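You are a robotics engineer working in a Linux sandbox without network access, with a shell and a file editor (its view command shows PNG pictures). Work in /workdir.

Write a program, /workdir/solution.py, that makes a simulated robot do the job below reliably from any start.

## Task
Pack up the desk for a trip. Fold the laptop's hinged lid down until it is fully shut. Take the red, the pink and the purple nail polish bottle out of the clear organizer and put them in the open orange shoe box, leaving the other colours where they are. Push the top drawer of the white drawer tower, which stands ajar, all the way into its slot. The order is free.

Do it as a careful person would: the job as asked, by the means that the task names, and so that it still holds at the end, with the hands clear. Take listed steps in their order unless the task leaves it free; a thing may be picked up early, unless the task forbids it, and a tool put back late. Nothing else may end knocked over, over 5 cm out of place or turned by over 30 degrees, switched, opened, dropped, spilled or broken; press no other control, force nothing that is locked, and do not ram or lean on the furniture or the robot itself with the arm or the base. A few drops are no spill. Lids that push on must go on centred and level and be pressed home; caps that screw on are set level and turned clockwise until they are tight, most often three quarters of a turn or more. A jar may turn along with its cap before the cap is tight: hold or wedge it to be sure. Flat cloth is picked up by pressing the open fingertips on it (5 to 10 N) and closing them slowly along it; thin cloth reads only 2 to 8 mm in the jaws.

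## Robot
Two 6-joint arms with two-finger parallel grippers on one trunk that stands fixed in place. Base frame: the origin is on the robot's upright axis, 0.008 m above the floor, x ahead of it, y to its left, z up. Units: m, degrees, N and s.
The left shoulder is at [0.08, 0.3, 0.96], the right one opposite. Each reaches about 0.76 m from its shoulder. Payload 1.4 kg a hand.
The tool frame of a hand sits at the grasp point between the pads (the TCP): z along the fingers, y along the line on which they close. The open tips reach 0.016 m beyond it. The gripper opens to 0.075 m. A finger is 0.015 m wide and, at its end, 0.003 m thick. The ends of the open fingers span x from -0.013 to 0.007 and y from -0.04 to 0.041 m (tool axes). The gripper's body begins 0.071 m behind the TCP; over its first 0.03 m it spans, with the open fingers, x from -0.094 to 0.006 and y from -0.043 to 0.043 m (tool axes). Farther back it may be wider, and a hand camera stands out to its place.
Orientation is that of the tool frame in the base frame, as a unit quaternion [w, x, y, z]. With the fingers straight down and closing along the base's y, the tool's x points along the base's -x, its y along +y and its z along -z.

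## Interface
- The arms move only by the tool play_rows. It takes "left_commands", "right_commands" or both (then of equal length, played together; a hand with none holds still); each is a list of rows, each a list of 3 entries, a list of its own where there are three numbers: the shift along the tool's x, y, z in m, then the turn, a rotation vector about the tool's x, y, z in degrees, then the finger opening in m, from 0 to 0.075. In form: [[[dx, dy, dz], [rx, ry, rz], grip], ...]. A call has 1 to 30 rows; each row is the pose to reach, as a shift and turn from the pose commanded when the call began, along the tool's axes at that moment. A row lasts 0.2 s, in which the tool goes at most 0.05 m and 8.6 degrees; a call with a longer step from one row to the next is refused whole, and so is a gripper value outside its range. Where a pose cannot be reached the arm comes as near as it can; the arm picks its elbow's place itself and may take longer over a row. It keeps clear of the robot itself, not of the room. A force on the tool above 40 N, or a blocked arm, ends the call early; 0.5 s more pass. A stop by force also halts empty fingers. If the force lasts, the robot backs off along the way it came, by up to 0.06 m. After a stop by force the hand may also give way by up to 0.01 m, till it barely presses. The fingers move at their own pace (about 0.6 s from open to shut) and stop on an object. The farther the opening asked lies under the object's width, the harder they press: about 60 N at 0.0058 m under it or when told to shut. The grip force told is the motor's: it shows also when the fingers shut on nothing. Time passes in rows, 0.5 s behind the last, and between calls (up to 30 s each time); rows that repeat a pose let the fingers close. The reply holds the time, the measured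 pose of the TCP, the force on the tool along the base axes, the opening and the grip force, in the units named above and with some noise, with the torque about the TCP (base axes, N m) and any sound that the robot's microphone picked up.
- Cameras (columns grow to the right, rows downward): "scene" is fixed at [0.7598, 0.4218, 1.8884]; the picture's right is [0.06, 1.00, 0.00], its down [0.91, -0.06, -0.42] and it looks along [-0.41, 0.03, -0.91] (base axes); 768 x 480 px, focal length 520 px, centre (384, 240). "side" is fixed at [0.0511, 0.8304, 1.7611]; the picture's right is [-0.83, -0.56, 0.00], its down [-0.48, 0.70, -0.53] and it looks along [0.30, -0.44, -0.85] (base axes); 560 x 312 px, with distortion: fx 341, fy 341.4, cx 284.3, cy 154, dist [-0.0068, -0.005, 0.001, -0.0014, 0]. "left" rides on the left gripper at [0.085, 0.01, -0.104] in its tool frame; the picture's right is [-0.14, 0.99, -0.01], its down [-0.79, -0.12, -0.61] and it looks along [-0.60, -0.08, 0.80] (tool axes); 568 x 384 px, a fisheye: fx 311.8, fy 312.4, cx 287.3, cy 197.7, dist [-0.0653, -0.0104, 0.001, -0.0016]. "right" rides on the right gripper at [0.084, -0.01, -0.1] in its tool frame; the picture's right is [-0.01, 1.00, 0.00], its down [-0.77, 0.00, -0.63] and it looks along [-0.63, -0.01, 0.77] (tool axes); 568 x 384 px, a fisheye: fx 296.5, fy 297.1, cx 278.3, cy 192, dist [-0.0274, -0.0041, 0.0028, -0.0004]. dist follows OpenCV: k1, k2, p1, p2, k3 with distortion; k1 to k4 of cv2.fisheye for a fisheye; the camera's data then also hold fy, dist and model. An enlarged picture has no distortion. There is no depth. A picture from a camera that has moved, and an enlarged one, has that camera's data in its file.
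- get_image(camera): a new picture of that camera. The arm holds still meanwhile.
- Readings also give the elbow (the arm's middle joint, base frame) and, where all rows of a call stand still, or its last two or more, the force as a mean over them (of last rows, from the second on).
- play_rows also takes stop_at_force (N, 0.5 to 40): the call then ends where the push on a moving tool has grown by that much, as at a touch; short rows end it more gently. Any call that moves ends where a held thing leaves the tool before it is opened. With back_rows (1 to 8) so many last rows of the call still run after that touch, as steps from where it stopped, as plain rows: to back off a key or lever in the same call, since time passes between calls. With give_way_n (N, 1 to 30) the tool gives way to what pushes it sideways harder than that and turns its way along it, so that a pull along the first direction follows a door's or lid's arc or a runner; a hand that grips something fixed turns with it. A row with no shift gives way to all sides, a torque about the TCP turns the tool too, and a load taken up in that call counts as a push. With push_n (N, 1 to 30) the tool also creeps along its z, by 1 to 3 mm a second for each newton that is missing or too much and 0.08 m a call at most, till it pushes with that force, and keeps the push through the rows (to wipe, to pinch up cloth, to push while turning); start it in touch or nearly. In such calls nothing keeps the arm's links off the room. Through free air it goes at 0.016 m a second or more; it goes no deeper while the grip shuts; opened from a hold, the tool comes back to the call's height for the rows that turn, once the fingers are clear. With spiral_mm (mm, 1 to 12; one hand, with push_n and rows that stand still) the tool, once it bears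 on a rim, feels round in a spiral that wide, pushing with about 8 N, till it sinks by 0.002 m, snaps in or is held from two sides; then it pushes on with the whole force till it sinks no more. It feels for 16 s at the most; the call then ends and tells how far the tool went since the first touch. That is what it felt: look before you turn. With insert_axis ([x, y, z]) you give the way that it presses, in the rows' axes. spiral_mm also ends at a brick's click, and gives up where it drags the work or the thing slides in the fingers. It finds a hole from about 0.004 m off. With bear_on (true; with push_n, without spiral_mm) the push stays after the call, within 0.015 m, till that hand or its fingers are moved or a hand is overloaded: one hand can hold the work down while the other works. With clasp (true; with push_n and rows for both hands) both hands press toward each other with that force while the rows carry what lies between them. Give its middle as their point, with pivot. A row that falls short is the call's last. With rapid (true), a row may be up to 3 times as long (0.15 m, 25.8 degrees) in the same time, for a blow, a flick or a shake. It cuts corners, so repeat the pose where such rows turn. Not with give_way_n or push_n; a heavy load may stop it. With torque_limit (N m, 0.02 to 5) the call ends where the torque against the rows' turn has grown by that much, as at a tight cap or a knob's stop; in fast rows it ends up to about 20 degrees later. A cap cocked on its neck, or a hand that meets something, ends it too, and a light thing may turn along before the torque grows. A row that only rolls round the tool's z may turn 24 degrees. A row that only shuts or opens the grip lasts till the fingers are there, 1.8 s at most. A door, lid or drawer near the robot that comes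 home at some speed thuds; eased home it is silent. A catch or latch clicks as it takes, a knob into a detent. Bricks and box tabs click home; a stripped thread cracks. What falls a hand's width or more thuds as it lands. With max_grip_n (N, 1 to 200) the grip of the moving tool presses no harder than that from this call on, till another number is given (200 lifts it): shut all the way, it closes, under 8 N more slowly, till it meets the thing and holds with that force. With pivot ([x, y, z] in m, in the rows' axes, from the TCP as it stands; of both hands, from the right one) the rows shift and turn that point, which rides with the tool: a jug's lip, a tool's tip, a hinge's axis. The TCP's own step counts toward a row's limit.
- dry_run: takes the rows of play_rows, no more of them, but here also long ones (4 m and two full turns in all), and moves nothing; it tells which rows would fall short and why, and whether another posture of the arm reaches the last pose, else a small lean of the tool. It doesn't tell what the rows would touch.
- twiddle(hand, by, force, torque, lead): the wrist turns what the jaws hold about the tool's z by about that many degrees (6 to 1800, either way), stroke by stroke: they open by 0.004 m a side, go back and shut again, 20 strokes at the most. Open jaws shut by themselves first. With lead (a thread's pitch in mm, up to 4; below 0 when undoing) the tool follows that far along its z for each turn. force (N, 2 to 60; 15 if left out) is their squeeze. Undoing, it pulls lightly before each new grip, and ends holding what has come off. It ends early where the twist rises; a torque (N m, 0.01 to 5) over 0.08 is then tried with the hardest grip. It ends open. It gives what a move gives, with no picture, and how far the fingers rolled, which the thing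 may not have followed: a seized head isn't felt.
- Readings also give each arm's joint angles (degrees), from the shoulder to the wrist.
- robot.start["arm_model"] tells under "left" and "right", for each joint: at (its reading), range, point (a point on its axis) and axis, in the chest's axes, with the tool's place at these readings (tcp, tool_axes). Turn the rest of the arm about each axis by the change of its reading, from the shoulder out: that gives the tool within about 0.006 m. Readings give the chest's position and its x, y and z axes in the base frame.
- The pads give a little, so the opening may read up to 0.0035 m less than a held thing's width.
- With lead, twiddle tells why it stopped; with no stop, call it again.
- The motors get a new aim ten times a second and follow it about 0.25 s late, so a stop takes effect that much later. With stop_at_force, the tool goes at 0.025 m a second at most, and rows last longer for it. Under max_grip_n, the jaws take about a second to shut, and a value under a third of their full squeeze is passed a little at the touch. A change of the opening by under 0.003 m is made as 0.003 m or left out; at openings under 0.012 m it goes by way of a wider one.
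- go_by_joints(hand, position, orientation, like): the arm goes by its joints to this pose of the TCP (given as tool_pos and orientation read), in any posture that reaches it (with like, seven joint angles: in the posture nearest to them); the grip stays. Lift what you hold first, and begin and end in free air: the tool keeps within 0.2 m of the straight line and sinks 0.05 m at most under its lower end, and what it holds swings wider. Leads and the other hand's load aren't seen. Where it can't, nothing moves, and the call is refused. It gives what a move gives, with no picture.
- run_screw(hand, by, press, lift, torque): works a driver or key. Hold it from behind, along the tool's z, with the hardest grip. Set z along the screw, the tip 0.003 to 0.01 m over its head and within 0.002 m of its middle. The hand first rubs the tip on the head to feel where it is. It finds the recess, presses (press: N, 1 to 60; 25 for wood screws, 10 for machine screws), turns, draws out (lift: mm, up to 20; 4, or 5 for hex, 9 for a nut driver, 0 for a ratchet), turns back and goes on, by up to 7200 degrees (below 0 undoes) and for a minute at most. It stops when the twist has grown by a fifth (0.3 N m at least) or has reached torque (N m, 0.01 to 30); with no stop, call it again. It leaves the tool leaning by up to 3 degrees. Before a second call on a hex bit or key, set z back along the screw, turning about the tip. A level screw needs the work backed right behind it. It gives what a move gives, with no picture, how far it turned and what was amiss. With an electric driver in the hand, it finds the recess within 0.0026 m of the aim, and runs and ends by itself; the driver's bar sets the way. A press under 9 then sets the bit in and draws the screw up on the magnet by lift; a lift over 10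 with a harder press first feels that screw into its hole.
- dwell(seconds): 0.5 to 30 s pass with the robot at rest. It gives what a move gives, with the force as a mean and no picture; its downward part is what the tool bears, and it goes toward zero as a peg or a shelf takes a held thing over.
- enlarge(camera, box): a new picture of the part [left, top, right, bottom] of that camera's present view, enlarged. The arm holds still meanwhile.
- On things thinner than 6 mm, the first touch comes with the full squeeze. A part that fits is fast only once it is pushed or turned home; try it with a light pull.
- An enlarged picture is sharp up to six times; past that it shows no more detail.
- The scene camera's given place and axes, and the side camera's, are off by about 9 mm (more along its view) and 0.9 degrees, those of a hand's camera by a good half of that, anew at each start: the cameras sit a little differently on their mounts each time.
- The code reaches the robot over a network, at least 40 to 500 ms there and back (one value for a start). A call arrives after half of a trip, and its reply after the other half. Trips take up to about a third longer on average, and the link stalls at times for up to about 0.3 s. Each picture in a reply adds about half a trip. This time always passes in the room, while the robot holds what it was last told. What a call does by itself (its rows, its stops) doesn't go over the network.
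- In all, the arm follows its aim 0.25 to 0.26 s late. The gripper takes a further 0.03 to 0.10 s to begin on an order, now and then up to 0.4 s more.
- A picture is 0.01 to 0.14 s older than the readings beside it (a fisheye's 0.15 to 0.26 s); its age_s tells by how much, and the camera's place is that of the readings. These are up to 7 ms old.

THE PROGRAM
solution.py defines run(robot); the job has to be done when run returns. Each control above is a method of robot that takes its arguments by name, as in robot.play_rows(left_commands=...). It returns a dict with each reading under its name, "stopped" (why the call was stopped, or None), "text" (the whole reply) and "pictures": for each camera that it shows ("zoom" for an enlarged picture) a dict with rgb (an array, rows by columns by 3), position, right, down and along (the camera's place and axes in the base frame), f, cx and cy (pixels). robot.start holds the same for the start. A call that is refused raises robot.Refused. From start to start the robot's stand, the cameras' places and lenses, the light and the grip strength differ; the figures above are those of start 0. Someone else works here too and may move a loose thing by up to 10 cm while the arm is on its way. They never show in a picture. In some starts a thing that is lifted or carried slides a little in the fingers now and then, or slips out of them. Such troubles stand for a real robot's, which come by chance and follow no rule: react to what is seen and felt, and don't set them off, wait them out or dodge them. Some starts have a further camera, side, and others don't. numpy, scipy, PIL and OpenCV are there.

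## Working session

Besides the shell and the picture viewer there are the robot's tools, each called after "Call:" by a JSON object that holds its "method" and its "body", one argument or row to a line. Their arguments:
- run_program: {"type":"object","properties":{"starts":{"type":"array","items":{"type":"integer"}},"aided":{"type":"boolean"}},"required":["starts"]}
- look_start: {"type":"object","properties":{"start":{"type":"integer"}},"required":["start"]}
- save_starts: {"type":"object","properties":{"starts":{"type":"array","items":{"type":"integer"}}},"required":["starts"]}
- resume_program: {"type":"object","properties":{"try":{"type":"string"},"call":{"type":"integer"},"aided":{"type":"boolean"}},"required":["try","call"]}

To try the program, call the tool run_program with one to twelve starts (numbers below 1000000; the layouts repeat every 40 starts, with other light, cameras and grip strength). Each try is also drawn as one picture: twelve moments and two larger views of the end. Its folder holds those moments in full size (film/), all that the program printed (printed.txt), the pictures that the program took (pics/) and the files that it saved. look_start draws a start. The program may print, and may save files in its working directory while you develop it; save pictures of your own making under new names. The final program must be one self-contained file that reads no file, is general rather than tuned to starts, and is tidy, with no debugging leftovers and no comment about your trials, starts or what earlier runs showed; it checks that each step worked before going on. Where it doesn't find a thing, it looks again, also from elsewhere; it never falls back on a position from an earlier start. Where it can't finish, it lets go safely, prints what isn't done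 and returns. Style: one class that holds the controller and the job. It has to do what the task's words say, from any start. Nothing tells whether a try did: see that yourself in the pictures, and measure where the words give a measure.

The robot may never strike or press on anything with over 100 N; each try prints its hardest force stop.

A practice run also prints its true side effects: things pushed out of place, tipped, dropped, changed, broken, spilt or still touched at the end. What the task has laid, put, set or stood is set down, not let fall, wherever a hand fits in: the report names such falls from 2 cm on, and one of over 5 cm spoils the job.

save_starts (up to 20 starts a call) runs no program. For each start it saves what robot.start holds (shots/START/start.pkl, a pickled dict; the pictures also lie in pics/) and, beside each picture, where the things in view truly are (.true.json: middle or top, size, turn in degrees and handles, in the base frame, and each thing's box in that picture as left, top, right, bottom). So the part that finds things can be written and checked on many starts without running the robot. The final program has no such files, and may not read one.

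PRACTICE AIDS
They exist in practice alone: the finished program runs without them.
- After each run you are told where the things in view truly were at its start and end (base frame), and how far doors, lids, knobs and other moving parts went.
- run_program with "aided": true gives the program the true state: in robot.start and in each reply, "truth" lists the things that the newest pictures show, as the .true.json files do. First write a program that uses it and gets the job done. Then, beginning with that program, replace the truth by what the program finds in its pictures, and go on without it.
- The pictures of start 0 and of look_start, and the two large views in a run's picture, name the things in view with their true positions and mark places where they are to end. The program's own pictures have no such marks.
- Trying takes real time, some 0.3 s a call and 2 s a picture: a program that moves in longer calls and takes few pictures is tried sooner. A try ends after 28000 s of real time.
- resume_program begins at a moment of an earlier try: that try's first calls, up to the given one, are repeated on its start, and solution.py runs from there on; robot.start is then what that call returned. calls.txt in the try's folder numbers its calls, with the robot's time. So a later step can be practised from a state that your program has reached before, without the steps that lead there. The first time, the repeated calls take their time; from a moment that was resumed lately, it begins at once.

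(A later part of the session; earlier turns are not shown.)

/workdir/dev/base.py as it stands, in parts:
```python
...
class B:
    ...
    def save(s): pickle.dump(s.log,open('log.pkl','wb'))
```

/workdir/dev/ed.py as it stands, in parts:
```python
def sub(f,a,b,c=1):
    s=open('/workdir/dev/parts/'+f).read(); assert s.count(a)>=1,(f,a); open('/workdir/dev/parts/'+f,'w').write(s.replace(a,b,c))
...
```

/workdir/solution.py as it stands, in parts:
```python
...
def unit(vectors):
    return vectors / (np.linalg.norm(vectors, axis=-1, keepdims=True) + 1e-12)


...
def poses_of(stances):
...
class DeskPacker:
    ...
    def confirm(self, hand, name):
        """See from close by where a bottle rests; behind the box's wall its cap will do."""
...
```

View /workdir/runs/023_start260/film.png

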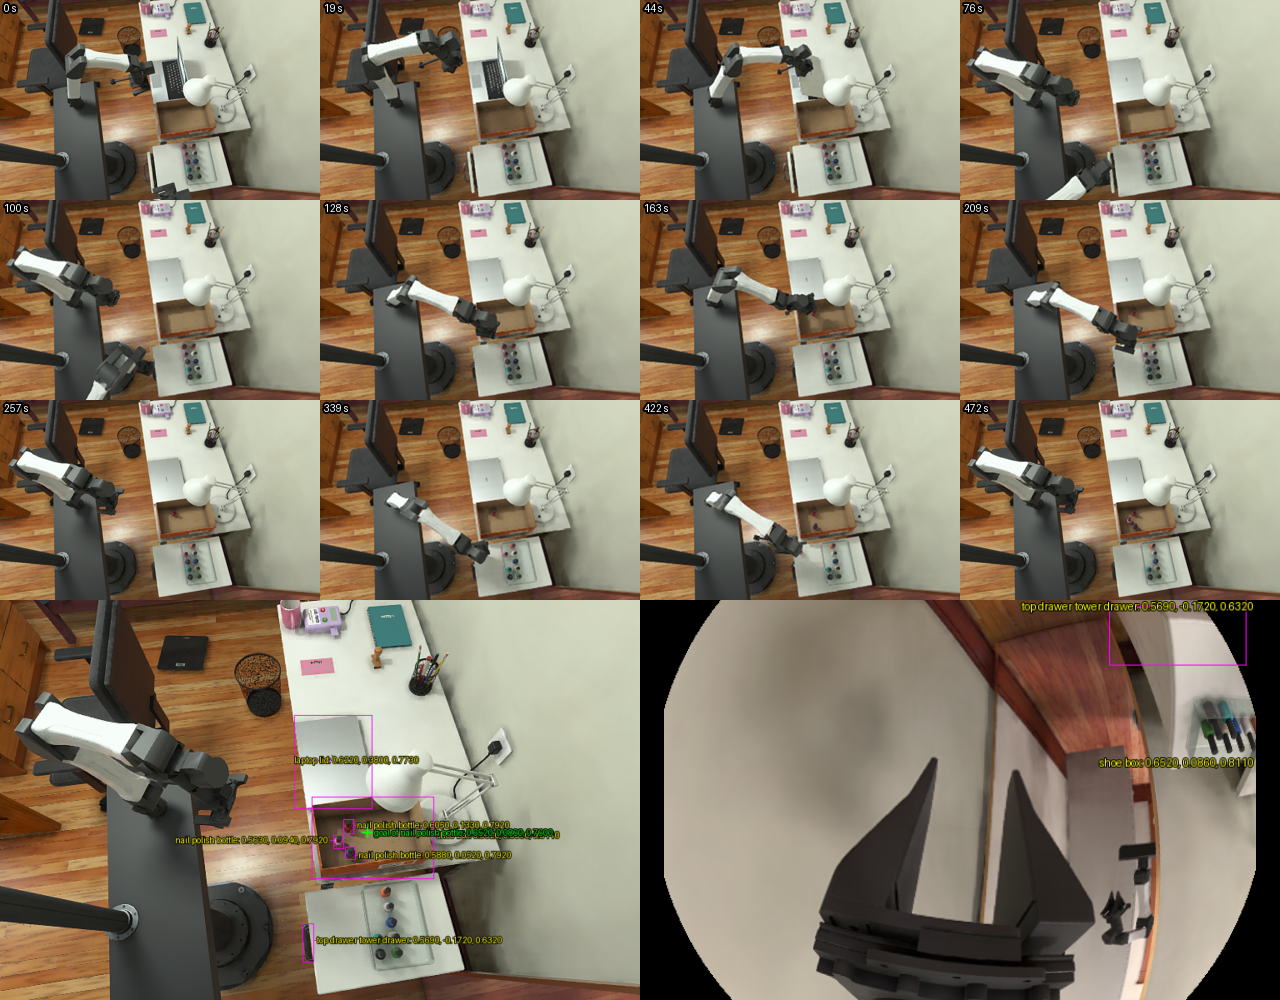

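```bash
cd /workdir && sed -n 1120,1501p solution.py
```

```text
            merits = {name: merit for name, merit in merits.items() if merit < 0.55}
            if not merits:
                break
        self.world.update(found)
        for name in found:
            cap = apply(bottle_pose(self.world, name), 0.055 * Z)
            self.bystanders = [p for p in self.bystanders if np.linalg.norm((p - cap)[:2]) > 0.022]

    def inspect(self, hands, place):
        """Look down at a place from in front of it with the hand that gets there best."""
        height, stances = place[2] + (0.29 if self.in_box(place) else 0.24), []
        for yaw, back in itertools.product(range(-30, 31, 15), (0.09, 0.12, 0.16, 0.2, 0.24)):
            eye = apply(frame(place * (X + Y), yaw * Z), (-back, 0, min(height, 2.8 * back)))
            stances.extend(stances_at([eye], [yaw], range(10, 36, 5), HAND_CAMERA))
        stances = np.array(stances)
        eyes = eyes_of(stances)
        dislike = np.abs(stances[:, 3:5]) @ (0.002, 0.01)
        dislike += ~in_sight(self.world, eyes, place + 0.015 * Z)
        dislike += np.abs(np.linalg.norm((eyes - place)[:, :2], axis=1) - 0.16)
        options = []
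        for hand in hands:
            cost = self.rate(hand, stances, opening=WIDE) + dislike
            options.append((cost.min(), hand, stances[cost.argmin()]))
        _, hand, stance = min(options)
        self.go(hand, stance)
        self.grip(hand, WIDE)
        return self.look(hand)

    def look(self, hand, **things):
        """Find where a hand truly is by its camera; the things may shift within their doubts."""
        view = self.picture(hand)
        if self.opening[hand] == WIDE and self.mount_quality[hand] < 0.95:
            doubts = {hand + " mount": (0.004, 0.004, 0.008, 0.3, 0.3, 0.3)}
            fit = self.fit({**view, "log": view["whole"]}, ["fingers"], doubts)
            if self.adopt([fit], "fingers", max(0.65, self.mount_quality[hand])):
                self.mount_quality[hand] = fit[1]["fingers"]
        doubts = {hand: np.repeat((0.007, 1.5) if hand in self.located else (0.02, 3.5), 3),
                  "box": BOX_DOUBT, "bottle size": (0.02, 0.02), **things}
        names = list(dict.fromkeys(["furniture", "box", *things]))
        world, shares = self.fit(view, names, doubts)
        if shares["box"] < 0.45 and next(self.overviews(), None):
            world, shares = self.fit(view, names, doubts)
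        for name in POLISH.keys() & things.keys():
            shares[name] += 0.45 * shares["cap"]
        if all(shares[name] > 0.45 for name in things) and max(shares.values()) > 0.55:
            self.world = world
            self.located.add(hand)
        elif things or hand not in self.located:
            raise RuntimeError(f"the {hand} camera does not show what was expected")
        return view

    # ------------------------------------------------------------------ the laptop

    def find_laptop(self, hand):
        """Look along the desk from in front of it until the screen and the keys are seen."""
        self.grip(hand, WIDE)
        for along in self.world["box"][1] + np.array([0.23, 0.35, 0.12]):
            places = itertools.product((-0.04, 0.0, 0.04), [along], (0.3, 0.34))
            stances = stances_at(places, (0, 12), (20, 30, 40))
            self.go(hand, self.choose(hand, stances, stances @ (1, 0, 0, 0.002, 0.002, 0)))
            if self.sees_screen(self.look(hand), along + 0.06):
                return True
        return False

    def sees_screen(self, view, along):
        fits = [self.fit(view, ["laptop"], {"laptop": (0.04, 0.05, 6, 10)},
                         world={**self.world, "laptop": np.array([0.29, y, 0, angle])})
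                for y in (along - 0.1, along, along + 0.1) for angle in (45, 75, 105)]
        return self.adopt(fits, "laptop", 0.7)

    def hook(self, hand, angle, grasp=0.025, press=0.004):
        """The stance in which the shut fingers lie over the lid's free edge at this opening."""
        lid, yaw = lid_pose(self.world, angle), self.world["laptop"][2]
        x, y, _ = within(desk_pose(self.world) @ lid_pose(self.world, 0), SHOULDERS[hand])
        side = min(np.linspace(-0.04, 0.04, 5),
                   key=lambda side: abs(np.hypot(x + LID_LENGTH, y - side) - EASY_REACH))
        stances = []
        for pitch in np.arange(10, 86, 2.5):
            rise = np.radians(max(angle + pitch - 90, 0))
            tip = (grasp * np.cos(rise) + press - LID_LENGTH, side, LID_BACK + grasp * np.sin(rise))
            stances.extend(stances_at([apply(lid, tip)], [yaw], [pitch], FINGERTIP))
        stances = np.array(stances)
        dislike = 0.1 * ((stances[:, 4] - 25 - 0.15 * angle) / 20) ** 2
        return self.choose(hand, stances, dislike, opening=SHUT, ignore=["laptop"])

    def shut_laptop(self):
        """Hook the shut fingers over the lid's edge and take it down along its arc."""
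        hand = "left"
        gapes = self.find_laptop(hand)
        if "laptop" not in self.world:
            raise RuntimeError("no open laptop was seen")
        self.grip(hand, SHUT)
        self.go(hand, moved(self.hook(hand, self.world["laptop"][3]), (-0.025, 0, 0.045)))
        self.look(hand, **{"laptop": (0.003, 0.003, 0.7, 1.5)} if gapes else {})
        arc = [self.hook(hand, angle) for angle in np.linspace(self.world["laptop"][3], 0, 12)]
        self.follow(hand, [moved(arc[0], 0.03 * Z), moved(arc[0], 0.018 * Z)], 0.012)
        self.settle(hand, moved(arc[0], 0.018 * Z), 0.005)
        self.follow(hand, arc[0], 0.01)
        home = self.push_home(hand, arc)
        x, _, z = within(lid_pose(self.world, 0), apply(self.pose(hand), FINGERTIP))
        angle = 0 if home else max(np.degrees(np.arctan2(z, -x)), 0) + 5
        self.world["laptop"] = np.append(self.world["laptop"][:3], angle)
        self.follow(hand, moved(self.stance(hand), (-0.02, 0, max(0.16 - z, 0.05))))
        if self.sees_screen(self.look(hand), self.world["laptop"][1]) or not home:
            raise RuntimeError("the laptop's lid is not shut")
        self.shut.add("laptop")

    # ------------------------------------------------------------------ the drawer

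    def drawer_gap(self, hand):
        if not self.find_drawer(self.inspect([hand], np.array([-0.04, 0, -0.04]))):
            raise RuntimeError("the drawer's handle was not seen")
        return self.world["drawer"][0]

    def plan_push(self, hands):
        """The hand that has the most room to push the drawer, and its stance at the end."""
        x, z, radius, _ = DRAWER_HANDLE
        stances = stances_at([(x - radius, y, z) for y in (-0.012, 0, 0.012)],
                             range(-45, 46, 5), (55, 50, 45, 40), KNUCKLE)
        awkward = np.abs(stances[:, 3:5] - (0, 55)) @ (0.005, 0.5)
        back, options = -(self.world["drawer"][0] + 0.03) * X, []
        for hand in hands:
            cost = self.rate(hand, stances, [back], opening=SHUT, ignore=["drawer"]) + awkward
            cost += [2 * np.linalg.norm(self.give(hand, stance, 25 * X)) for stance in stances]
            options.append((cost.min(), hand, stances[cost.argmin()]))
        return min(options)[1:]

    def shut_drawer(self):
        """Push on the handle's bar with the back of the shut fingers."""
        hand, _ = self.plan_push(SHOULDERS)
        gap = max(self.drawer_gap(hand), 0.005)
        _, home = self.plan_push([hand])
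        touch = moved(home, -gap * X)
        self.grip(hand, SHUT)
        self.go(hand, moved(touch, -0.03 * X), 0.006)
        self.follow(hand, touch, 0.01)
        felt = self.push_home(hand, [touch, moved(home, 0.006 * X)])
        self.follow(hand, moved(self.stance(hand), -0.06 * X), 0.02)
        if self.drawer_gap(hand) > (0.007 if felt else 0.001):
            raise RuntimeError("the drawer is not home")
        self.shut.add("drawer")

    # ------------------------------------------------------------------ the bottles

    def box_spots(self):
        front = -BOX_SIZE[0] * self.world["box"][3] / 2
        depths = front + np.array([0.05, 0.06, 0.075, 0.09, 0.105, 0.135, 0.16])
        spots = list(itertools.product(depths, (0, -0.04, 0.04), [BOX_WALL]))
        return apply(box_pose(self.world), spots)

    def stands(self, name):
        return bottle_pose(self.world, name)[2, 2] > 0.95

    def strain(self, hand, stances, opening, *ignore):
        """Cost of holding a bottle in each of these stances, and of rising from it."""
        awkward = ((stances[:, 3:] - (0, 32, 0)) / (110, 45, 25)) ** 2
        return self.rate(hand, stances, [0.06 * Z], opening=opening, ignore=ignore) + awkward.sum(1)

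    def hold(self, name):
        """How far up a bottle to grip it, and its width there: the cap, unless it lies."""
        lies = bottle_pose(self.world, name)[2, 2] < 0.3
        return ((0.022, 0.028) if lies else (0.056, 0.0144)) * self.world["bottle size"][::-1]

    def grasps(self, hand, name):
        """Stances in which a hand may take a bottle, and their costs."""
        pose, (height, width) = bottle_pose(self.world, name), self.hold(name)
        place = apply(pose, height * Z)
        if not self.stands(name):
            yaws, leans = range(-120, 121, 10), range(-20, 21, 10)
            stances = stances_at([place + 0.004 * Z], yaws, PITCHES, PAD, leans)
            askew = poses_of(stances)[:, :3, 1] @ pose[:3, 2]
            return stances, self.strain(hand, stances, width + 0.01, name) / 3 + (askew / 0.2) ** 2
        stances = stances_at([place], YAWS, PITCHES, PAD)
        sights = np.linspace(apply(pose, 0.03 * Z), eyes_of(stances) + 0.02 * Z, 20, axis=1)
        clearance = np.ones(len(stances))
        for other in self.bottle_blocks([name]):
            clearance = np.minimum(clearance, distance_to(other, sights).min(1))
        hidden = np.clip(1 - clearance / 0.012, 0, 1.5)
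        return stances, self.strain(hand, stances, width + 0.02, name, "organizer") + hidden

    def plan_transfer(self, name):
        """The hand and the stance to take a bottle with; and, if that hand cannot bring it
        to the box, the spot on the tower where the other hand can take over."""
        spots = np.vstack([RELAY_SPOTS, self.box_spots()[:15]])
        stances = stances_at(spots + 0.056 * Z, YAWS, PITCHES, PAD)
        tilt = 0.5 * ((PITCHES[:, None] - PITCHES) / 8) ** 4 * self.stands(name)
        onward, via, plans = {}, {}, []
        for hand in SHOULDERS:
            cost = self.strain(hand, stances, 0.034, name).reshape(len(spots), len(YAWS), -1).min(1)
            via[hand], onward[hand] = cost, (cost[len(RELAY_SPOTS):].min(0) + tilt).min(1)
        for hand in SHOULDERS:
            grasps, cost = self.grasps(hand, name)
            pitches = np.searchsorted(PITCHES, grasps[:, 4])
            plans.append((cost + onward[hand][pitches], hand, grasps, None))
            for i, spot in enumerate(RELAY_SPOTS):
                rest = 1 + min((via[other][i] + onward[other]).min() for other in SHOULDERS)
                setting = (via[hand][i] + tilt).min(1)[pitches]
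                plans.append((cost + setting + rest, hand, grasps, [spot]))
        cost, hand, grasps, relays = min(plans, key=lambda plan: plan[0].min())
        if cost.min() > 20:
            raise RuntimeError(f"no hand can bring the {name} bottle to the box")
        return hand, grasps[cost.argmin()], relays

    def take_bottle(self, hand, name, grasp):
        """Close in on a bottle from above, looking again on the way, and lift it."""
        (height, width), fallen = self.hold(name), not self.stands(name)
        doubts = {name: (0.003, 0.003, 0.001, 0, 2 * fallen, 5 * fallen)}
        offset = moved(grasp, -apply(bottle_pose(self.world, name), height * Z))
        hover = max(grasp[2], 0.055) + 0.04 - grasp[2]

        def aim(shift):
            return moved(offset, apply(bottle_pose(self.world, name), height * Z) + shift)

        def look():
            eye, foot = apply(self.pose(hand), HAND_CAMERA), self.world[name][:3]
            self.look(hand, **doubts if in_sight(self.world, eye, foot) else {})

        self.grip(hand, width + 0.02)
        self.go(hand, aim(hover * Z), 0.004)
        look()
        self.settle(hand, aim((hover - 0.005) * Z), 0.003)
        self.follow(hand, aim(0.85 * width * Z), 0.01)
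        look()
        self.settle(hand, aim(0.7 * width * Z))
        self.grip(hand, width + 0.009)
        self.follow(hand, aim(-0.001 * Z), 0.006)
        self.settle(hand, aim(-0.001 * Z), 0.004, 2)
        self.held[hand] = name, np.linalg.inv(self.pose(hand)) @ bottle_pose(self.world, name)
        self.grip(hand, SHUT)
        self.follow(hand, [aim((0.005, -0.002, 0.025)), aim((0.005, -0.002, hover + 0.05))], 0.012)
        self.check_load(hand)

    def check_load(self, hand, **things):
        """Make sure that the bottle is still in the fingers, and see how it sits there."""
        name, seat = self.held[hand]
        if self.state[hand + "_grip_width"] < 0.006:
            raise RuntimeError(f"the {name} bottle is not in the fingers")
        view = self.look(hand, **things)
        pose = self.pose(hand) @ seat
        fits = [self.fit(view, [name], {name: (0.003, 0.003, 0.003, 4, 8, 0)},
                         world={**self.world, name: bottle_entry(frame(-slid * Z) @ pose)})
                for slid in (0, 0.007, 0.014)]
        if self.adopt(fits, name, 0.55):
            self.held[hand] = name, np.linalg.inv(self.pose(hand)) @ bottle_pose(self.world, name)

    def landing(self, hand, spots):
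        """The best stance that sets the held bottle on one of the spots, upright or flat.

        The spots near the first are kept free for the bottles that are still to come.
        """
        (name, seat), load = self.held[hand], self.load(hand)
        lean = np.clip(np.degrees(seat[1, 2]), -10, 10)
        drops = (0,) if seat[2, 2] < -0.3 < 0.2 < -seat[0, 2] else (0, 0.012, 0.024)
        places = [spot + drop * Z for spot in spots for drop in drops]
        stances = stances_at(places, YAWS[4:-4], PITCHES, load[0, :3], [lean])
        up = poses_of(stances)[:, 2, :3]
        stances[:, 2] -= (up @ (load - load[0])[:, :3].T - load[:, 3]).min(1)
        tilt = np.degrees(np.arccos((up @ seat[:3, 2]).clip(-1, 1)))
        cost = self.strain(hand, stances, self.state[hand + "_grip_width"] + 0.02)
        cost += np.minimum(0.5 * (tilt / 8) ** 4, 5 + ((tilt - 90) / 45) ** 2)
        dislike = 600 * np.tile(drops, len(spots))
        if len(spots) > 1 and any(other != name and not self.packed(other) for other in POLISH):
            dislike = dislike + 60 * (0.06 - np.linalg.norm(places - places[0], axis=1)).clip(0)
        return stances[np.argmin(cost + dislike.repeat(len(stances) // len(places)))]

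    def put_bottle(self, hand, relays=None):
        """Set the held bottle down in the box, or on one of the relay spots if any are given."""
        boxed = relays is None
        for height in (0.14 if boxed else 0.05, 0.015):
            goal = self.landing(hand, self.box_spots() if boxed else relays)
            self.go(hand, self.above(hand, goal, height), 0.002 + 0.05 * height)
            if height > 0.02:
                self.check_load(hand, **{"box": BOX_DOUBT} if boxed else {})
        self.set_down(hand, goal)

    def set_down(self, hand, stance):
        self.follow(hand, moved(stance, -0.002 * Z), 0.006)
        name, seat = self.held.pop(hand)
        self.world[name] = bottle_entry(self.pose(hand) @ seat)
        self.grip(hand, self.state[hand + "_grip_width"] + 0.02)
        self.follow(hand, [moved(stance, 0.02 * Z), self.above(hand, stance, 0.09)], 0.012)

    def above(self, hand, stance, height):
        """A stance so much higher, and drawn back as far as the lamp or the reach demands."""
        slants = np.arange(0, 0.5, 0.1)
        backward = frame(turn=stance[3] * Z)[:3, 0] * -height
        stances = np.array([moved(stance, height * Z + slant * backward) for slant in slants])
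        return self.choose(hand, stances, 0.5 * slants)

    def packed(self, name):
        return name in self.world and self.in_box(self.world[name][:3])

    def shows_cap(self, view, name):
        cap = apply(bottle_pose(self.world, name), [[0.06 * Z]])
        pixel = project(view, within(self.camera_pose(view, self.world), cap))
        return sample(cv2.blur(cap_mask(view).astype(np.float32), (25, 25)), pixel).item() > 0.1

    def confirm(self, hand, name):
        """See from close by where a bottle rests; behind the box's wall its cap will do."""
        view = self.inspect([hand], self.world[name][:3])
        merit, entry = self.find_bottle(view, name)
        if merit > 0.3:
            self.world[name] = entry
        elif not (self.packed(name) and self.shows_cap(view, name)):
            del self.world[name]
            raise RuntimeError(f"the {name} bottle is not where it was expected")

    def pack_bottle(self, name):
        if name not in self.world:
            raise RuntimeError(f"the {name} bottle was not found")
        seen_by = None
        for _ in range(8):
            if self.packed(name):
                return
            hand, grasp, relays = self.plan_transfer(name)
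            if hand != seen_by:
                self.confirm(seen_by := hand, name)
                continue
            self.take_bottle(hand, name, grasp)
            self.put_bottle(hand, relays)
            seen_by = None
            if relays is None:
                self.confirm(hand, name)
        raise RuntimeError(f"the {name} bottle is not in the box")

    # ------------------------------------------------------------------ the job

    def withdraw(self):
        """Set down what is held and park both arms."""
        for hand in SHOULDERS:
            if hand in self.held and self.state[hand + "_grip_width"] < 0.006:
                del self.world[self.held.pop(hand)[0]]
            if hand in self.held:
                self.put_bottle(hand, RELAY_SPOTS)
        for hand in SHOULDERS:
            if "organizer" in self.world:
                self.park(hand)
            else:
                self.tuck_in(hand)

    def let_go(self):
        """As a last resort, set what is held on whatever is right below it."""
        for hand, (_, seat) in list(self.held.items()):
            foot = apply(self.pose(hand), seat[:3, 3])
            self.set_down(hand, moved(self.stance(hand), (self.ground(foot) - foot[2]) * Z))
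        self.withdraw()

    def open_steps(self):
        parts = {"laptop": self.shut_laptop, "drawer": self.shut_drawer}
        steps = {f"shut the {name}": step for name, step in parts.items() if name not in self.shut}
        for name in itertools.filterfalse(self.packed, POLISH):
            steps[f"put the {name} bottle in the box"] = functools.partial(self.pack_bottle, name)
        return steps

    def attempt(self, label, step):
        try:
            step()
        except (RuntimeError, self.robot.Refused) as trouble:
            print(f"Could not {label} this time: {trouble}")
            self.failures[label] += 1
            return False
        return True

    def pack_up(self):
        """Work through the open steps; after any trouble, and at the end, look things over."""
        for _ in range(12):
            if self.attempt("get clear", self.withdraw) and self.attempt("look round", self.survey):
                steps = [(label, step) for label, step in self.open_steps().items()
                         if self.failures[label] < 4]
                if not steps:
                    break
                for label, step in sorted(steps, key=lambda item: self.failures[item[0]]):
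                    if not self.attempt(label, step):
                        break
        if not self.attempt("get clear", self.withdraw):
            self.attempt("let go", self.let_go)
        for label in self.open_steps():
            print(f"Not done: {label}")


def run(robot):
    DeskPacker(robot).pack_up()
```

```bash
cd /workdir && ls runs/023_start260/pics | grep png | tr '\n' ' '; echo; ls runs/023_start252/pics | grep png | tr '\n' ' '; echo; ls runs/023_start246/pics | grep png | tr '\n' ' '; echo; ls runs/023_start268/pics | grep png | tr '\n' ' '; echo; cat dev/build.sh; cat dev/sm; cat dev/lg; ls dev/parts; grep -n "def push_home" -A42 solution.py
```

```text
000_left.png 000_right.png 000_scene.png 000_side.png 004_scene.png 005_zoom.png 008_left.png 012_left.png 044_left.png 048_right.png 075_right.png 080_left.png 084_left.png 089_left.png 096_left.png 098_left.png 109_left.png 113_right.png 117_left.png 121_right.png 125_left.png 128_right.png 132_left.png 136_right.png 140_left.png 142_scene.png 143_zoom.png 145_right.png 150_right.png 156_right.png 165_right.png 168_right.png 177_left.png 181_left.png 184_left.png 195_left.png 198_left.png 206_left.png 210_right.png 215_right.png 218_right.png 224_right.png 227_right.png 235_left.png 243_left.png 246_left.png 255_left.png 258_left.png 266_left.png 269_scene.png 270_zoom.png 
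000_left.png 000_right.png 000_scene.png 000_side.png 004_scene.png 005_zoom.png 008_left.png 012_left.png 052_left.png 055_scene.png 056_zoom.png 059_right.png 085_right.png 090_left.png 096_left.png 102_left.png 111_scene.png 112_zoom.png 114_right.png 119_right.png 122_right.png 129_right.png 133_right.png 144_left.png 149_left.png 156_left.png 167_left.png 170_left.png 179_left.png 184_right.png 189_right.png 194_right.png 203_right.png 206_right.png 215_left.png 220_left.png 223_left.png 230_left.png 232_left.png 243_left.png 245_left.png 247_left.png 250_left.png 253_left.png 266_left.png 270_left.png 275_right.png 279_right.png 285_right.png 294_right.png 297_right.png 306_left.png 310_left.png 313_left.png 324_left.png 326_left.png 337_left.png 340_scene.png 341_zoom.png 
000_left.png 000_right.png 000_scene.png 000_side.png 004_scene.png 005_zoom.png 008_left.png 012_left.png 046_left.png 050_right.png 078_right.png 080_right.png 085_right.png 089_right.png 096_right.png 099_right.png 109_right.png 111_right.png 115_right.png 118_right.png 125_right.png 129_right.png 139_right.png 142_right.png 145_right.png 148_right.png 159_right.png 163_right.png 172_left.png 177_left.png 181_left.png 188_left.png 190_left.png 199_left.png 201_scene.png 202_zoom.png 203_side.png 204_zoom.png 
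000_left.png 000_right.png 000_scene.png 000_side.png 006_scene.png 007_zoom.png 010_left.png 014_left.png 015_scene.png 047_left.png 051_left.png 075_left.png 078_left.png 086_left.png 091_left.png 099_left.png 102_left.png 111_left.png 114_left.png 117_left.png 122_left.png 129_left.png 131_left.png 140_left.png 143_left.png 147_left.png 152_left.png 160_scene.png 161_zoom.png 164_left.png 169_left.png 173_left.png 184_left.png 186_left.png 195_left.png 198_scene.png 199_zoom.png 200_side.png 201_zoom.png 203_left.png 205_left.png 
#!/bin/bash
# build.sh [dev]
cd /workdir/dev && cat parts/*.py > ../solution.py; [ "$1" = dev ] && cat z_dev.py >> ../solution.py; python3 -c "import ast;ast.parse(open('../solution.py').read())"
#!/bin/bash
# sm run pattern_from n_lines : show part of a log
/workdir/dev/lg /workdir/runs/$1/log.txt | awk -v p="$2" -v n="$3" -v k="${4:-1}" '$0~p{c++} c>=k{print; if(++m>=n) exit}' | sed -E 's/ n [0-9]+ gap/ gap/; s/ of [0-9]+ [.0-9]+s//; s/ box:\[[^]]*\]//' | cut -c1-${W:-120}
#!/bin/bash
sed -E 's/(left|right) joints allow[^]]*\]//; s/ bottle size:/ S/; s/  */ /g; s/\[ /[/g; s/ \]/]/g; s/([^0-9])0\./\1./g; s/ \. \. \.\]/]/g; s/\.([] ])/\1/g' "$@" | tr -d "'"
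a_head.py
b_geom.py
b_kin.py
c_ctl.py
d_see.py
e_find.py
f_job.py
672:    def push_home(self, hand, marks):
673-        """Push a stiff part through stances, as hard as it takes, and then ease off.
674-
675-        Returns whether the part came to bear on a stop at the last stance.
676-        """
677-        legs = np.linalg.norm(np.diff(marks, axis=0)[:, :3], axis=1)
678-        way = resampled(marks, legs, int(legs.sum() / 0.002) + 2)
679-        ahead = unit(np.gradient(way[:, :3], axis=0))
680-        push, sliding, reached, stuck, home = 0.0, 12.0, 0, 0, False
681-        for _ in range(len(way) // 6 + 25):
682-            before, last = self.stance(hand), reached
683-            reached = np.linalg.norm((way - before)[:, :3], axis=1).argmin()
684-            stride = np.clip(min(reached - last + 2, (len(way) - reached) // 2), 2, 10)
685-            i = min(reached + stride, len(way) - 1)
686-            taken = self.bear_on(hand, way[i], push * ahead[i])
687-            after = before if self.state["stopped"] else self.stance(hand)
688-            short, gained = np.diff([way[i], after, before], axis=0)[:, :3] @ -ahead[i]
689-            spare = MOST_PUSH - max(push - 4, np.linalg.norm(self.force(hand)))
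690-            arrived = short + 0.002 * (len(way) - 1 - i) < 0.008
691-            stuck = stuck + 1 if spare < 2 and gained < 0.002 else 0
692-            if gained > 0.005 and reached > 2:
693-                sliding = push
694-            bears = push > sliding + 7 or stuck or not taken
695-            if self.state["stopped"] or stuck > 3 or (arrived and (bears or short < -0.02)):
696-                home = arrived and short > -0.015
697-                break
698-            softness = self.give(hand, way[i], ahead[i]) @ ahead[i]
699-            more = 4 if arrived else short / softness + 2.5 * (gained < 0.002)
700-            push += min(more, spare) if taken else -2
701-        self.bear_on(hand, self.stance(hand), 0 * Z)
702-        return home
703-
704-    # ------------------------------------------------------------------ finding a way
705-
706-    def bottle_blocks(self, ignore):
707-        """Body and cap of each bottle that is neither ignored nor carried."""
708-        names = self.world.keys() - ignore - {name for name, _ in self.held.values()}
709-        poses = [bottle_pose(self.world, name) for name in POLISH if name in names]
710-        for pose in poses + [frame(place) for place in self.bystanders]:
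711-            for radius, foot, top, *_ in sized(self.world, (BOTTLE_BODY, BOTTLE_CAP)):
712-                yield block(0, 0, 0, 0, foot + radius, top - 0.6 * radius, pose, radius)
713-
714-    def obstacles(self, hand, ignore):
```

```bash
cd /workdir && python - <<'E'
from PIL import Image, ImageDraw
fs=['023_start252/pics/052_left.png','023_start252/pics/056_zoom.png','023_start246/pics/199_left.png','023_start268/pics/195_left.png','023_start252/pics/112_zoom.png','023_start268/pics/164_left.png']
W,H=560,380
o=Image.new('RGB',(W*3,H*2))
for i,f in enumerate(fs):
    im=Image.open('runs/'+f).convert('RGB'); im.thumbnail((W,H)); ImageDraw.Draw(im).text((4,4),f,fill='yellow'); o.paste(im,((i//2)*W,(i%2)*H))
o.save('dev/alarms_023.png')
E
sed -n 8,48p runs/023_start252/calls.txt | tr '\n' ';'
```

```text
8 22.0 s play_rows;9 22.2 s get_image;10 24.4 s play_rows;11 25.6 s play_rows;12 26.7 s play_rows;13 28.1 s play_rows;14 29.3 s play_rows;15 30.8 s play_rows;16 32.0 s play_rows;17 33.5 s play_rows;18 35.1 s play_rows;19 36.4 s play_rows;20 37.8 s play_rows;21 39.3 s play_rows;22 40.9 s play_rows;23 42.2 s play_rows;24 43.6 s play_rows;25 44.7 s play_rows;26 45.9 s play_rows;27 47.2 s play_rows;28 48.6 s play_rows;29 49.9 s play_rows;30 51.2 s play_rows;31 52.6 s play_rows;32 54.0 s play_rows;33 55.3 s play_rows;34 56.5 s play_rows;35 58.0 s play_rows;36 59.6 s play_rows;37 60.9 s play_rows;38 62.3 s play_rows;39 66.0 s play_rows;40 68.4 s play_rows;41 68.6 s get_image;42 73.5 s play_rows;43 73.7 s get_image;44 74.1 s enlarge;45 79.5 s play_rows;46 79.7 s get_image;47 83.7 s play_rows;48 88.5 s play_rows;
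```

View /workdir/dev/alarms_023.png

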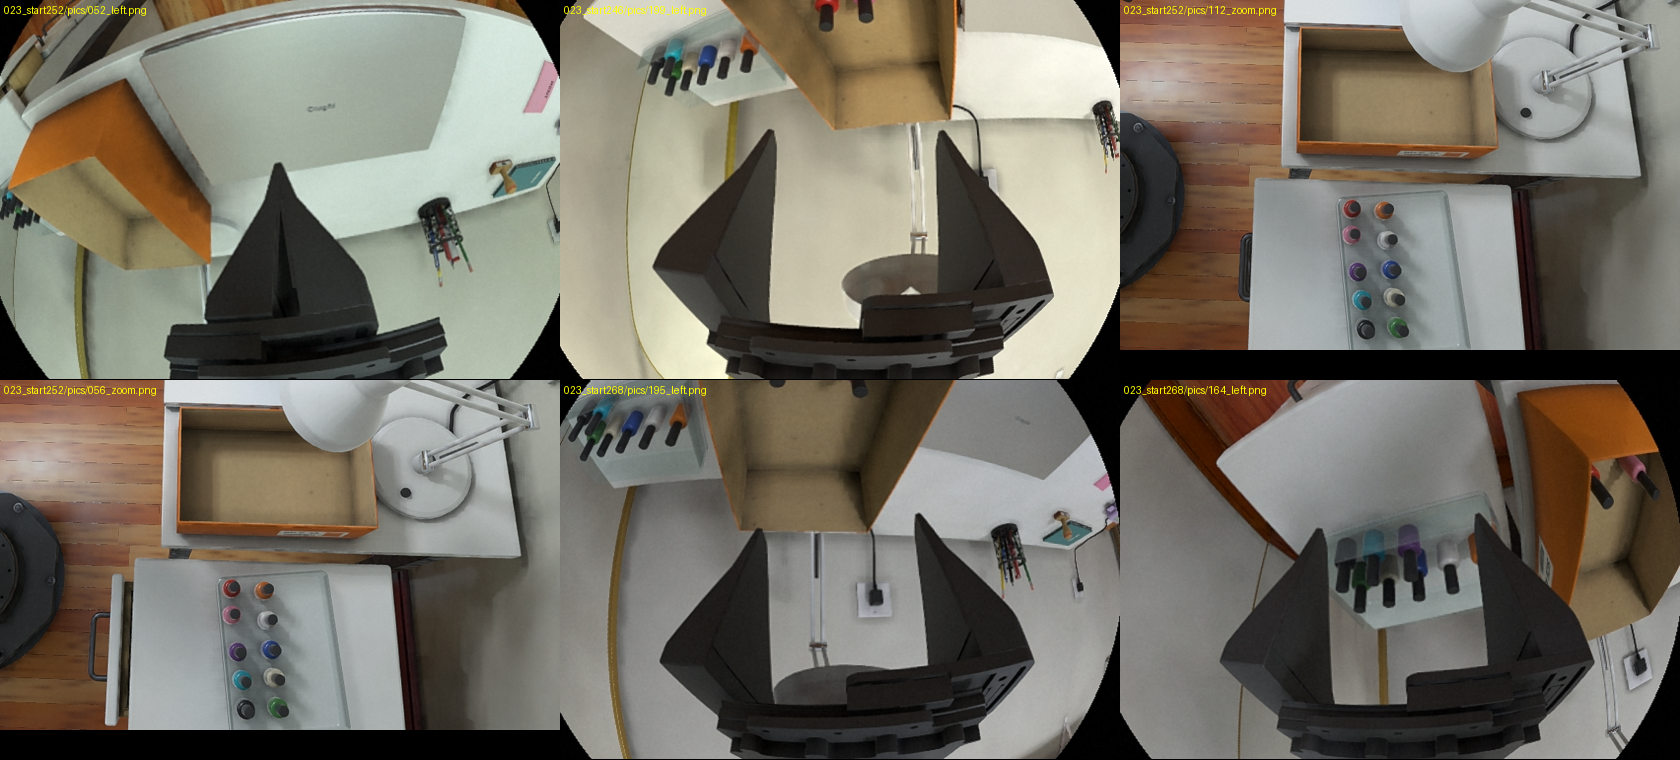

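```bash
cd /workdir && cp solution.py dev/final_023.py && cat dev/ed.py && grep -n "HAND_CAMERA =\|def eyes_of\|def in_sight\|def stances_at" -A7 solution.py | head -70; cat dev/z_dev.py | head -80
```

```text
def sub(f,a,b,c=1):
    s=open('/workdir/dev/parts/'+f).read(); assert s.count(a)>=1,(f,a); open('/workdir/dev/parts/'+f,'w').write(s.replace(a,b,c))
def cut(f,start,end,new):
    s=open('/workdir/dev/parts/'+f).read(); i=s.index(start); j=s.index(end,i) if end else len(s); open('/workdir/dev/parts/'+f,'w').write(s[:i]+new+s[j:])
56:HAND_CAMERA = (0.085, 0.0, -0.1)
57-PAD = (-0.001, 0.0, 0.005)
58-KNUCKLE = (-0.034, 0.0, -0.008)
59-# Chains of balls: first and last ball (x, y, z, radius), and their number.
60-FINGER_BALLS = (((0.003, 0.002, 0.013, 0.003), (0.003, 0.004, -0.012, 0.004), 4),
61-                ((0.001, 0.006, -0.024, 0.006), (-0.004, 0.011, -0.055, 0.011), 3),
62-                ((-0.007, 0.002, 0.012, 0.003), (-0.085, 0.01, -0.058, 0.011), 6))
63-HAND_BALLS = (((-0.005, -0.036, -0.08, 0.011), (-0.005, 0.036, -0.08, 0.011), 4),
--
282:def in_sight(world, eye, points):
283-    """Which points the shoe box's walls leave in view of an eye above it."""
284-    pose, size = box_pose(world), BOX_SIZE * world["box"][3]
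285-    eye, points = within(pose, eye), within(pose, points)
286-    share = np.clip((size[2] - points[..., 2:]) / (eye - points)[..., 2:], 0, 1)
287-    below, above = ((np.abs(at[..., :2]) < size[:2] / 2).all(-1)
288-                    for at in (points, points + share * (eye - points)))
289-    return (below == above) | (points[..., 2] > size[2])
--
455:def stances_at(places, yaws, pitches, part=(0, 0, 0), leans=(0,)):
456-    """Every stance that brings a part of the hand to one of the places."""
457-    stances = np.array([[*place, *angles] for place, *angles
458-                        in itertools.product(places, yaws, pitches, leans)], float)
459-    stances[:, :3] -= poses_of(stances)[:, :3, :3] @ part
460-    return stances
461-
462-
463:def eyes_of(stances):
464-    return poses_of(stances)[:, :3] @ (*HAND_CAMERA, 1)
465-
466-
467-def moved(stances, shift):
468-    return stances + np.array([*shift, 0, 0, 0])
469-
470-


# ---- development wrapper
import pickle, time, traceback, os
np.set_printoptions(precision=3, suppress=True, linewidth=220)
class Dev(DeskPacker):
    def __init__(s, robot):
        super().__init__(robot); s.f = open('log.txt', 'w'); s.n = 0; s.rec = []; s.last = None; s.depth = 0; s.seen = {}
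    def say(s, *a):
        print(f"{s.state['time_s']:6.1f}", *a, file=s.f, flush=True)
    def play(s, hand, steps, **o):
        try: return super().play(hand, steps, **o)
        finally:
            t = [l for l in s.state['text'].split('\n') if not l.startswith(('left', 'right', 'chest', 'time_s'))]
            s.say('    ', hand[0], len(steps), s.stance(hand)[:3], s.stance(hand)[3:].round(0), 'F', s.force(hand).round(0), 'g', s.state[hand + '_grip_width'], s.state['stopped'] or '', 'SHORT ' + s.state['text'].split('as far as the arm can')[1][:90].split('\n')[0] if 'out of reach' in s.state['text'] else '', 'thud' * ('heard' in ' '.join(t)))
    def flush(s):
        if s.last is None: return
        view, names = s.last; s.last = None; im = view['rgb'][:, :, ::-1].copy()
        try:
            w = s.world; names = [n for n in dict.fromkeys(names) if n == 'furniture' or w.get(n) is not None]
            if names:
                cam = s.camera_pose(view, w); l = trace(view, cam, np.concatenate([e for n in names for e in s.outlines([n], view, w, cam[:3, 3]).values()])); _, f, vis = nearest_edges(view, *l, 2)
                for q, g, v in zip(l[0], f, vis):
                    if v: cv2.circle(im, (int(q[0]), int(q[1])), 1, (0, 255, 0) if g else (255, 0, 255), -1)
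        except Exception as e: s.say('draw', e)
        if view['name'] in s.opening: im = im[::-1, ::-1].copy()
        cv2.putText(im, str(s.n), (5, 22), 0, .8, (0, 255, 255), 2); cv2.imwrite(f'v{s.n:03d}.jpg', im)
    def picture(s, camera, box=None):
        s.flush(); v = super().picture(camera, box); s.n += 1; s.last = (v, [])
        s.rec.append(({k: x for k, x in v.items() if k not in ('log', 'whole')}, dict(s.world), {k: x for k, x in s.state.items() if k != 'pictures'}, dict(s.opening), list(s.bystanders), dict(s.held)))
        s.say('  pic', s.n, camera, box or ''); return v
    def fit(s, view, names, doubts, *a, **k):
        w, sh = super().fit(view, names, doubts, *a, **k)
        if s.last: s.last[1].extend(names)
        if len(names) > 1 or names == ['fingers']: s.say('   fit', {n: round(float(x), 2) for n, x in sh.items()}, *[f'{n}:{w[n]}' for n in doubts])
        return w, sh
    def adopt(s, fits, name, least):
        r = super().adopt(fits, name, least); s.say('   adopt', name, r, np.sort([f[1][name] for f in fits])[::-1][:4], s.world.get(name, '')); return r
    def route(s, hand, goal):
        t = time.time(); p = super().route(hand, goal); g = s.gaps(hand, p)
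        s.say('  route', hand, goal, 'n', len(p), 'gap', g.min().round(3), 'at', np.unravel_index(g.argmin(), g.shape)[0], 'obst', g.min(0).argmin(), 'of', g.shape[1], f'{time.time()-t:.1f}s'); return p
def _wrap(n):
    def f(s, *a, **k):
        (n in ('find_bottle','landing','plan_transfer')) or s.say('>', n, *[x for x in a if isinstance(x, str)]); t = time.time()
        try: r = getattr(DeskPacker, n)(s, *a, **k)
        except Exception as e: s.say('!!', n, repr(e)); raise
        if r is not None: s.say('<', n, *[x for x in a if isinstance(x, str)], str(r).replace('array','').replace('np.float64',''), f'{time.time()-t:.1f}s')
        return r
    setattr(Dev, n, f)
for _n in 'shut_laptop shut_drawer plan_transfer take_bottle put_bottle landing survey withdraw find_bottle push_home'.split():
    if hasattr(DeskPacker, _n): _wrap(_n)
def run(robot):
    d = Dev(robot); t = time.time()
    try: d.pack_up()
    except Exception: print(traceback.format_exc()[-500:]); d.say(traceback.format_exc())
    d.flush(); pickle.dump(d.rec, open('rec.pkl', 'wb')); print('t', d.state['time_s'], round(time.time() - t), 'pics', d.n)
```

```bash
cd /workdir/dev && python - <<'E'
from ed import *
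import glob
def anysub(a,b):
    fs=[f for f in glob.glob('parts/*.py') if a in open(f).read()]
    assert len(fs)==1,(a,fs); sub(fs[0][6:],a,b)
anysub('''        dislike += np.abs(np.linalg.norm((eyes - place)[:, :2], axis=1) - 0.16)
''','''        dislike += np.abs(np.linalg.norm((eyes - place)[:, :2], axis=1) - 0.16)
        facing = (unit(place - eyes) * (poses_of(stances)[:, :3, :3] @ HAND_GAZE)).sum(1)
        dislike += np.clip((np.degrees(np.arccos(facing)) - HAND_FIELD) / 6, 0, 2)
''')
anysub('''HAND_CAMERA = (0.085, 0.0, -0.1)
''','''HAND_CAMERA = (0.085, 0.0, -0.1)
HAND_GAZE = (-0.6, 0.0, 0.8)
HAND_FIELD = 30  # degrees from the gaze that are surely in the picture
''')
anysub('''        seen_by = None
        for _ in range(8):''','''        seen_by = set()
        for _ in range(8):''')
anysub('''            if hand != seen_by:
                self.confirm(seen_by := hand, name)
                continue
''','''            if hand not in seen_by:
                self.confirm(hand, name)
                seen_by.add(hand)
                continue
''')
anysub('''            seen_by = None
            if relays''','''            seen_by.clear()
            if relays''')
E
./build.sh dev; grep -n "^def unit" -A3 ../solution.py; sed -n 50,60p ../solution.py
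```

```text
107:def unit(vectors):
108-    return vectors / (np.linalg.norm(vectors, axis=-1, keepdims=True) + 1e-12)
109-
110-
MOST_PUSH = 33                                  # N
STIFFNESS = np.radians([80, 80, 80, 10, 10, 10])   # of the joints, N m a degree
WRIST = (-0.0435, 0.0, -0.1665)
FINGER_INNER = ((0.005, 0.0004, 0.016), (-0.0068, 0.0, 0.0143), (-0.04, 0.0013, -0.025))
FINGER_OUTER = ((0.0055, 0.0029, 0.016), (0.006, 0.0075, -0.012), (0.007, 0.0182, -0.04))
FINGERTIP = (0.006, 0.0, 0.016)
HAND_CAMERA = (0.085, 0.0, -0.1)
HAND_GAZE = (-0.6, 0.0, 0.8)
HAND_FIELD = 30  # degrees from the gaze that are surely in the picture
PAD = (-0.001, 0.0, 0.005)
KNUCKLE = (-0.034, 0.0, -0.008)
```

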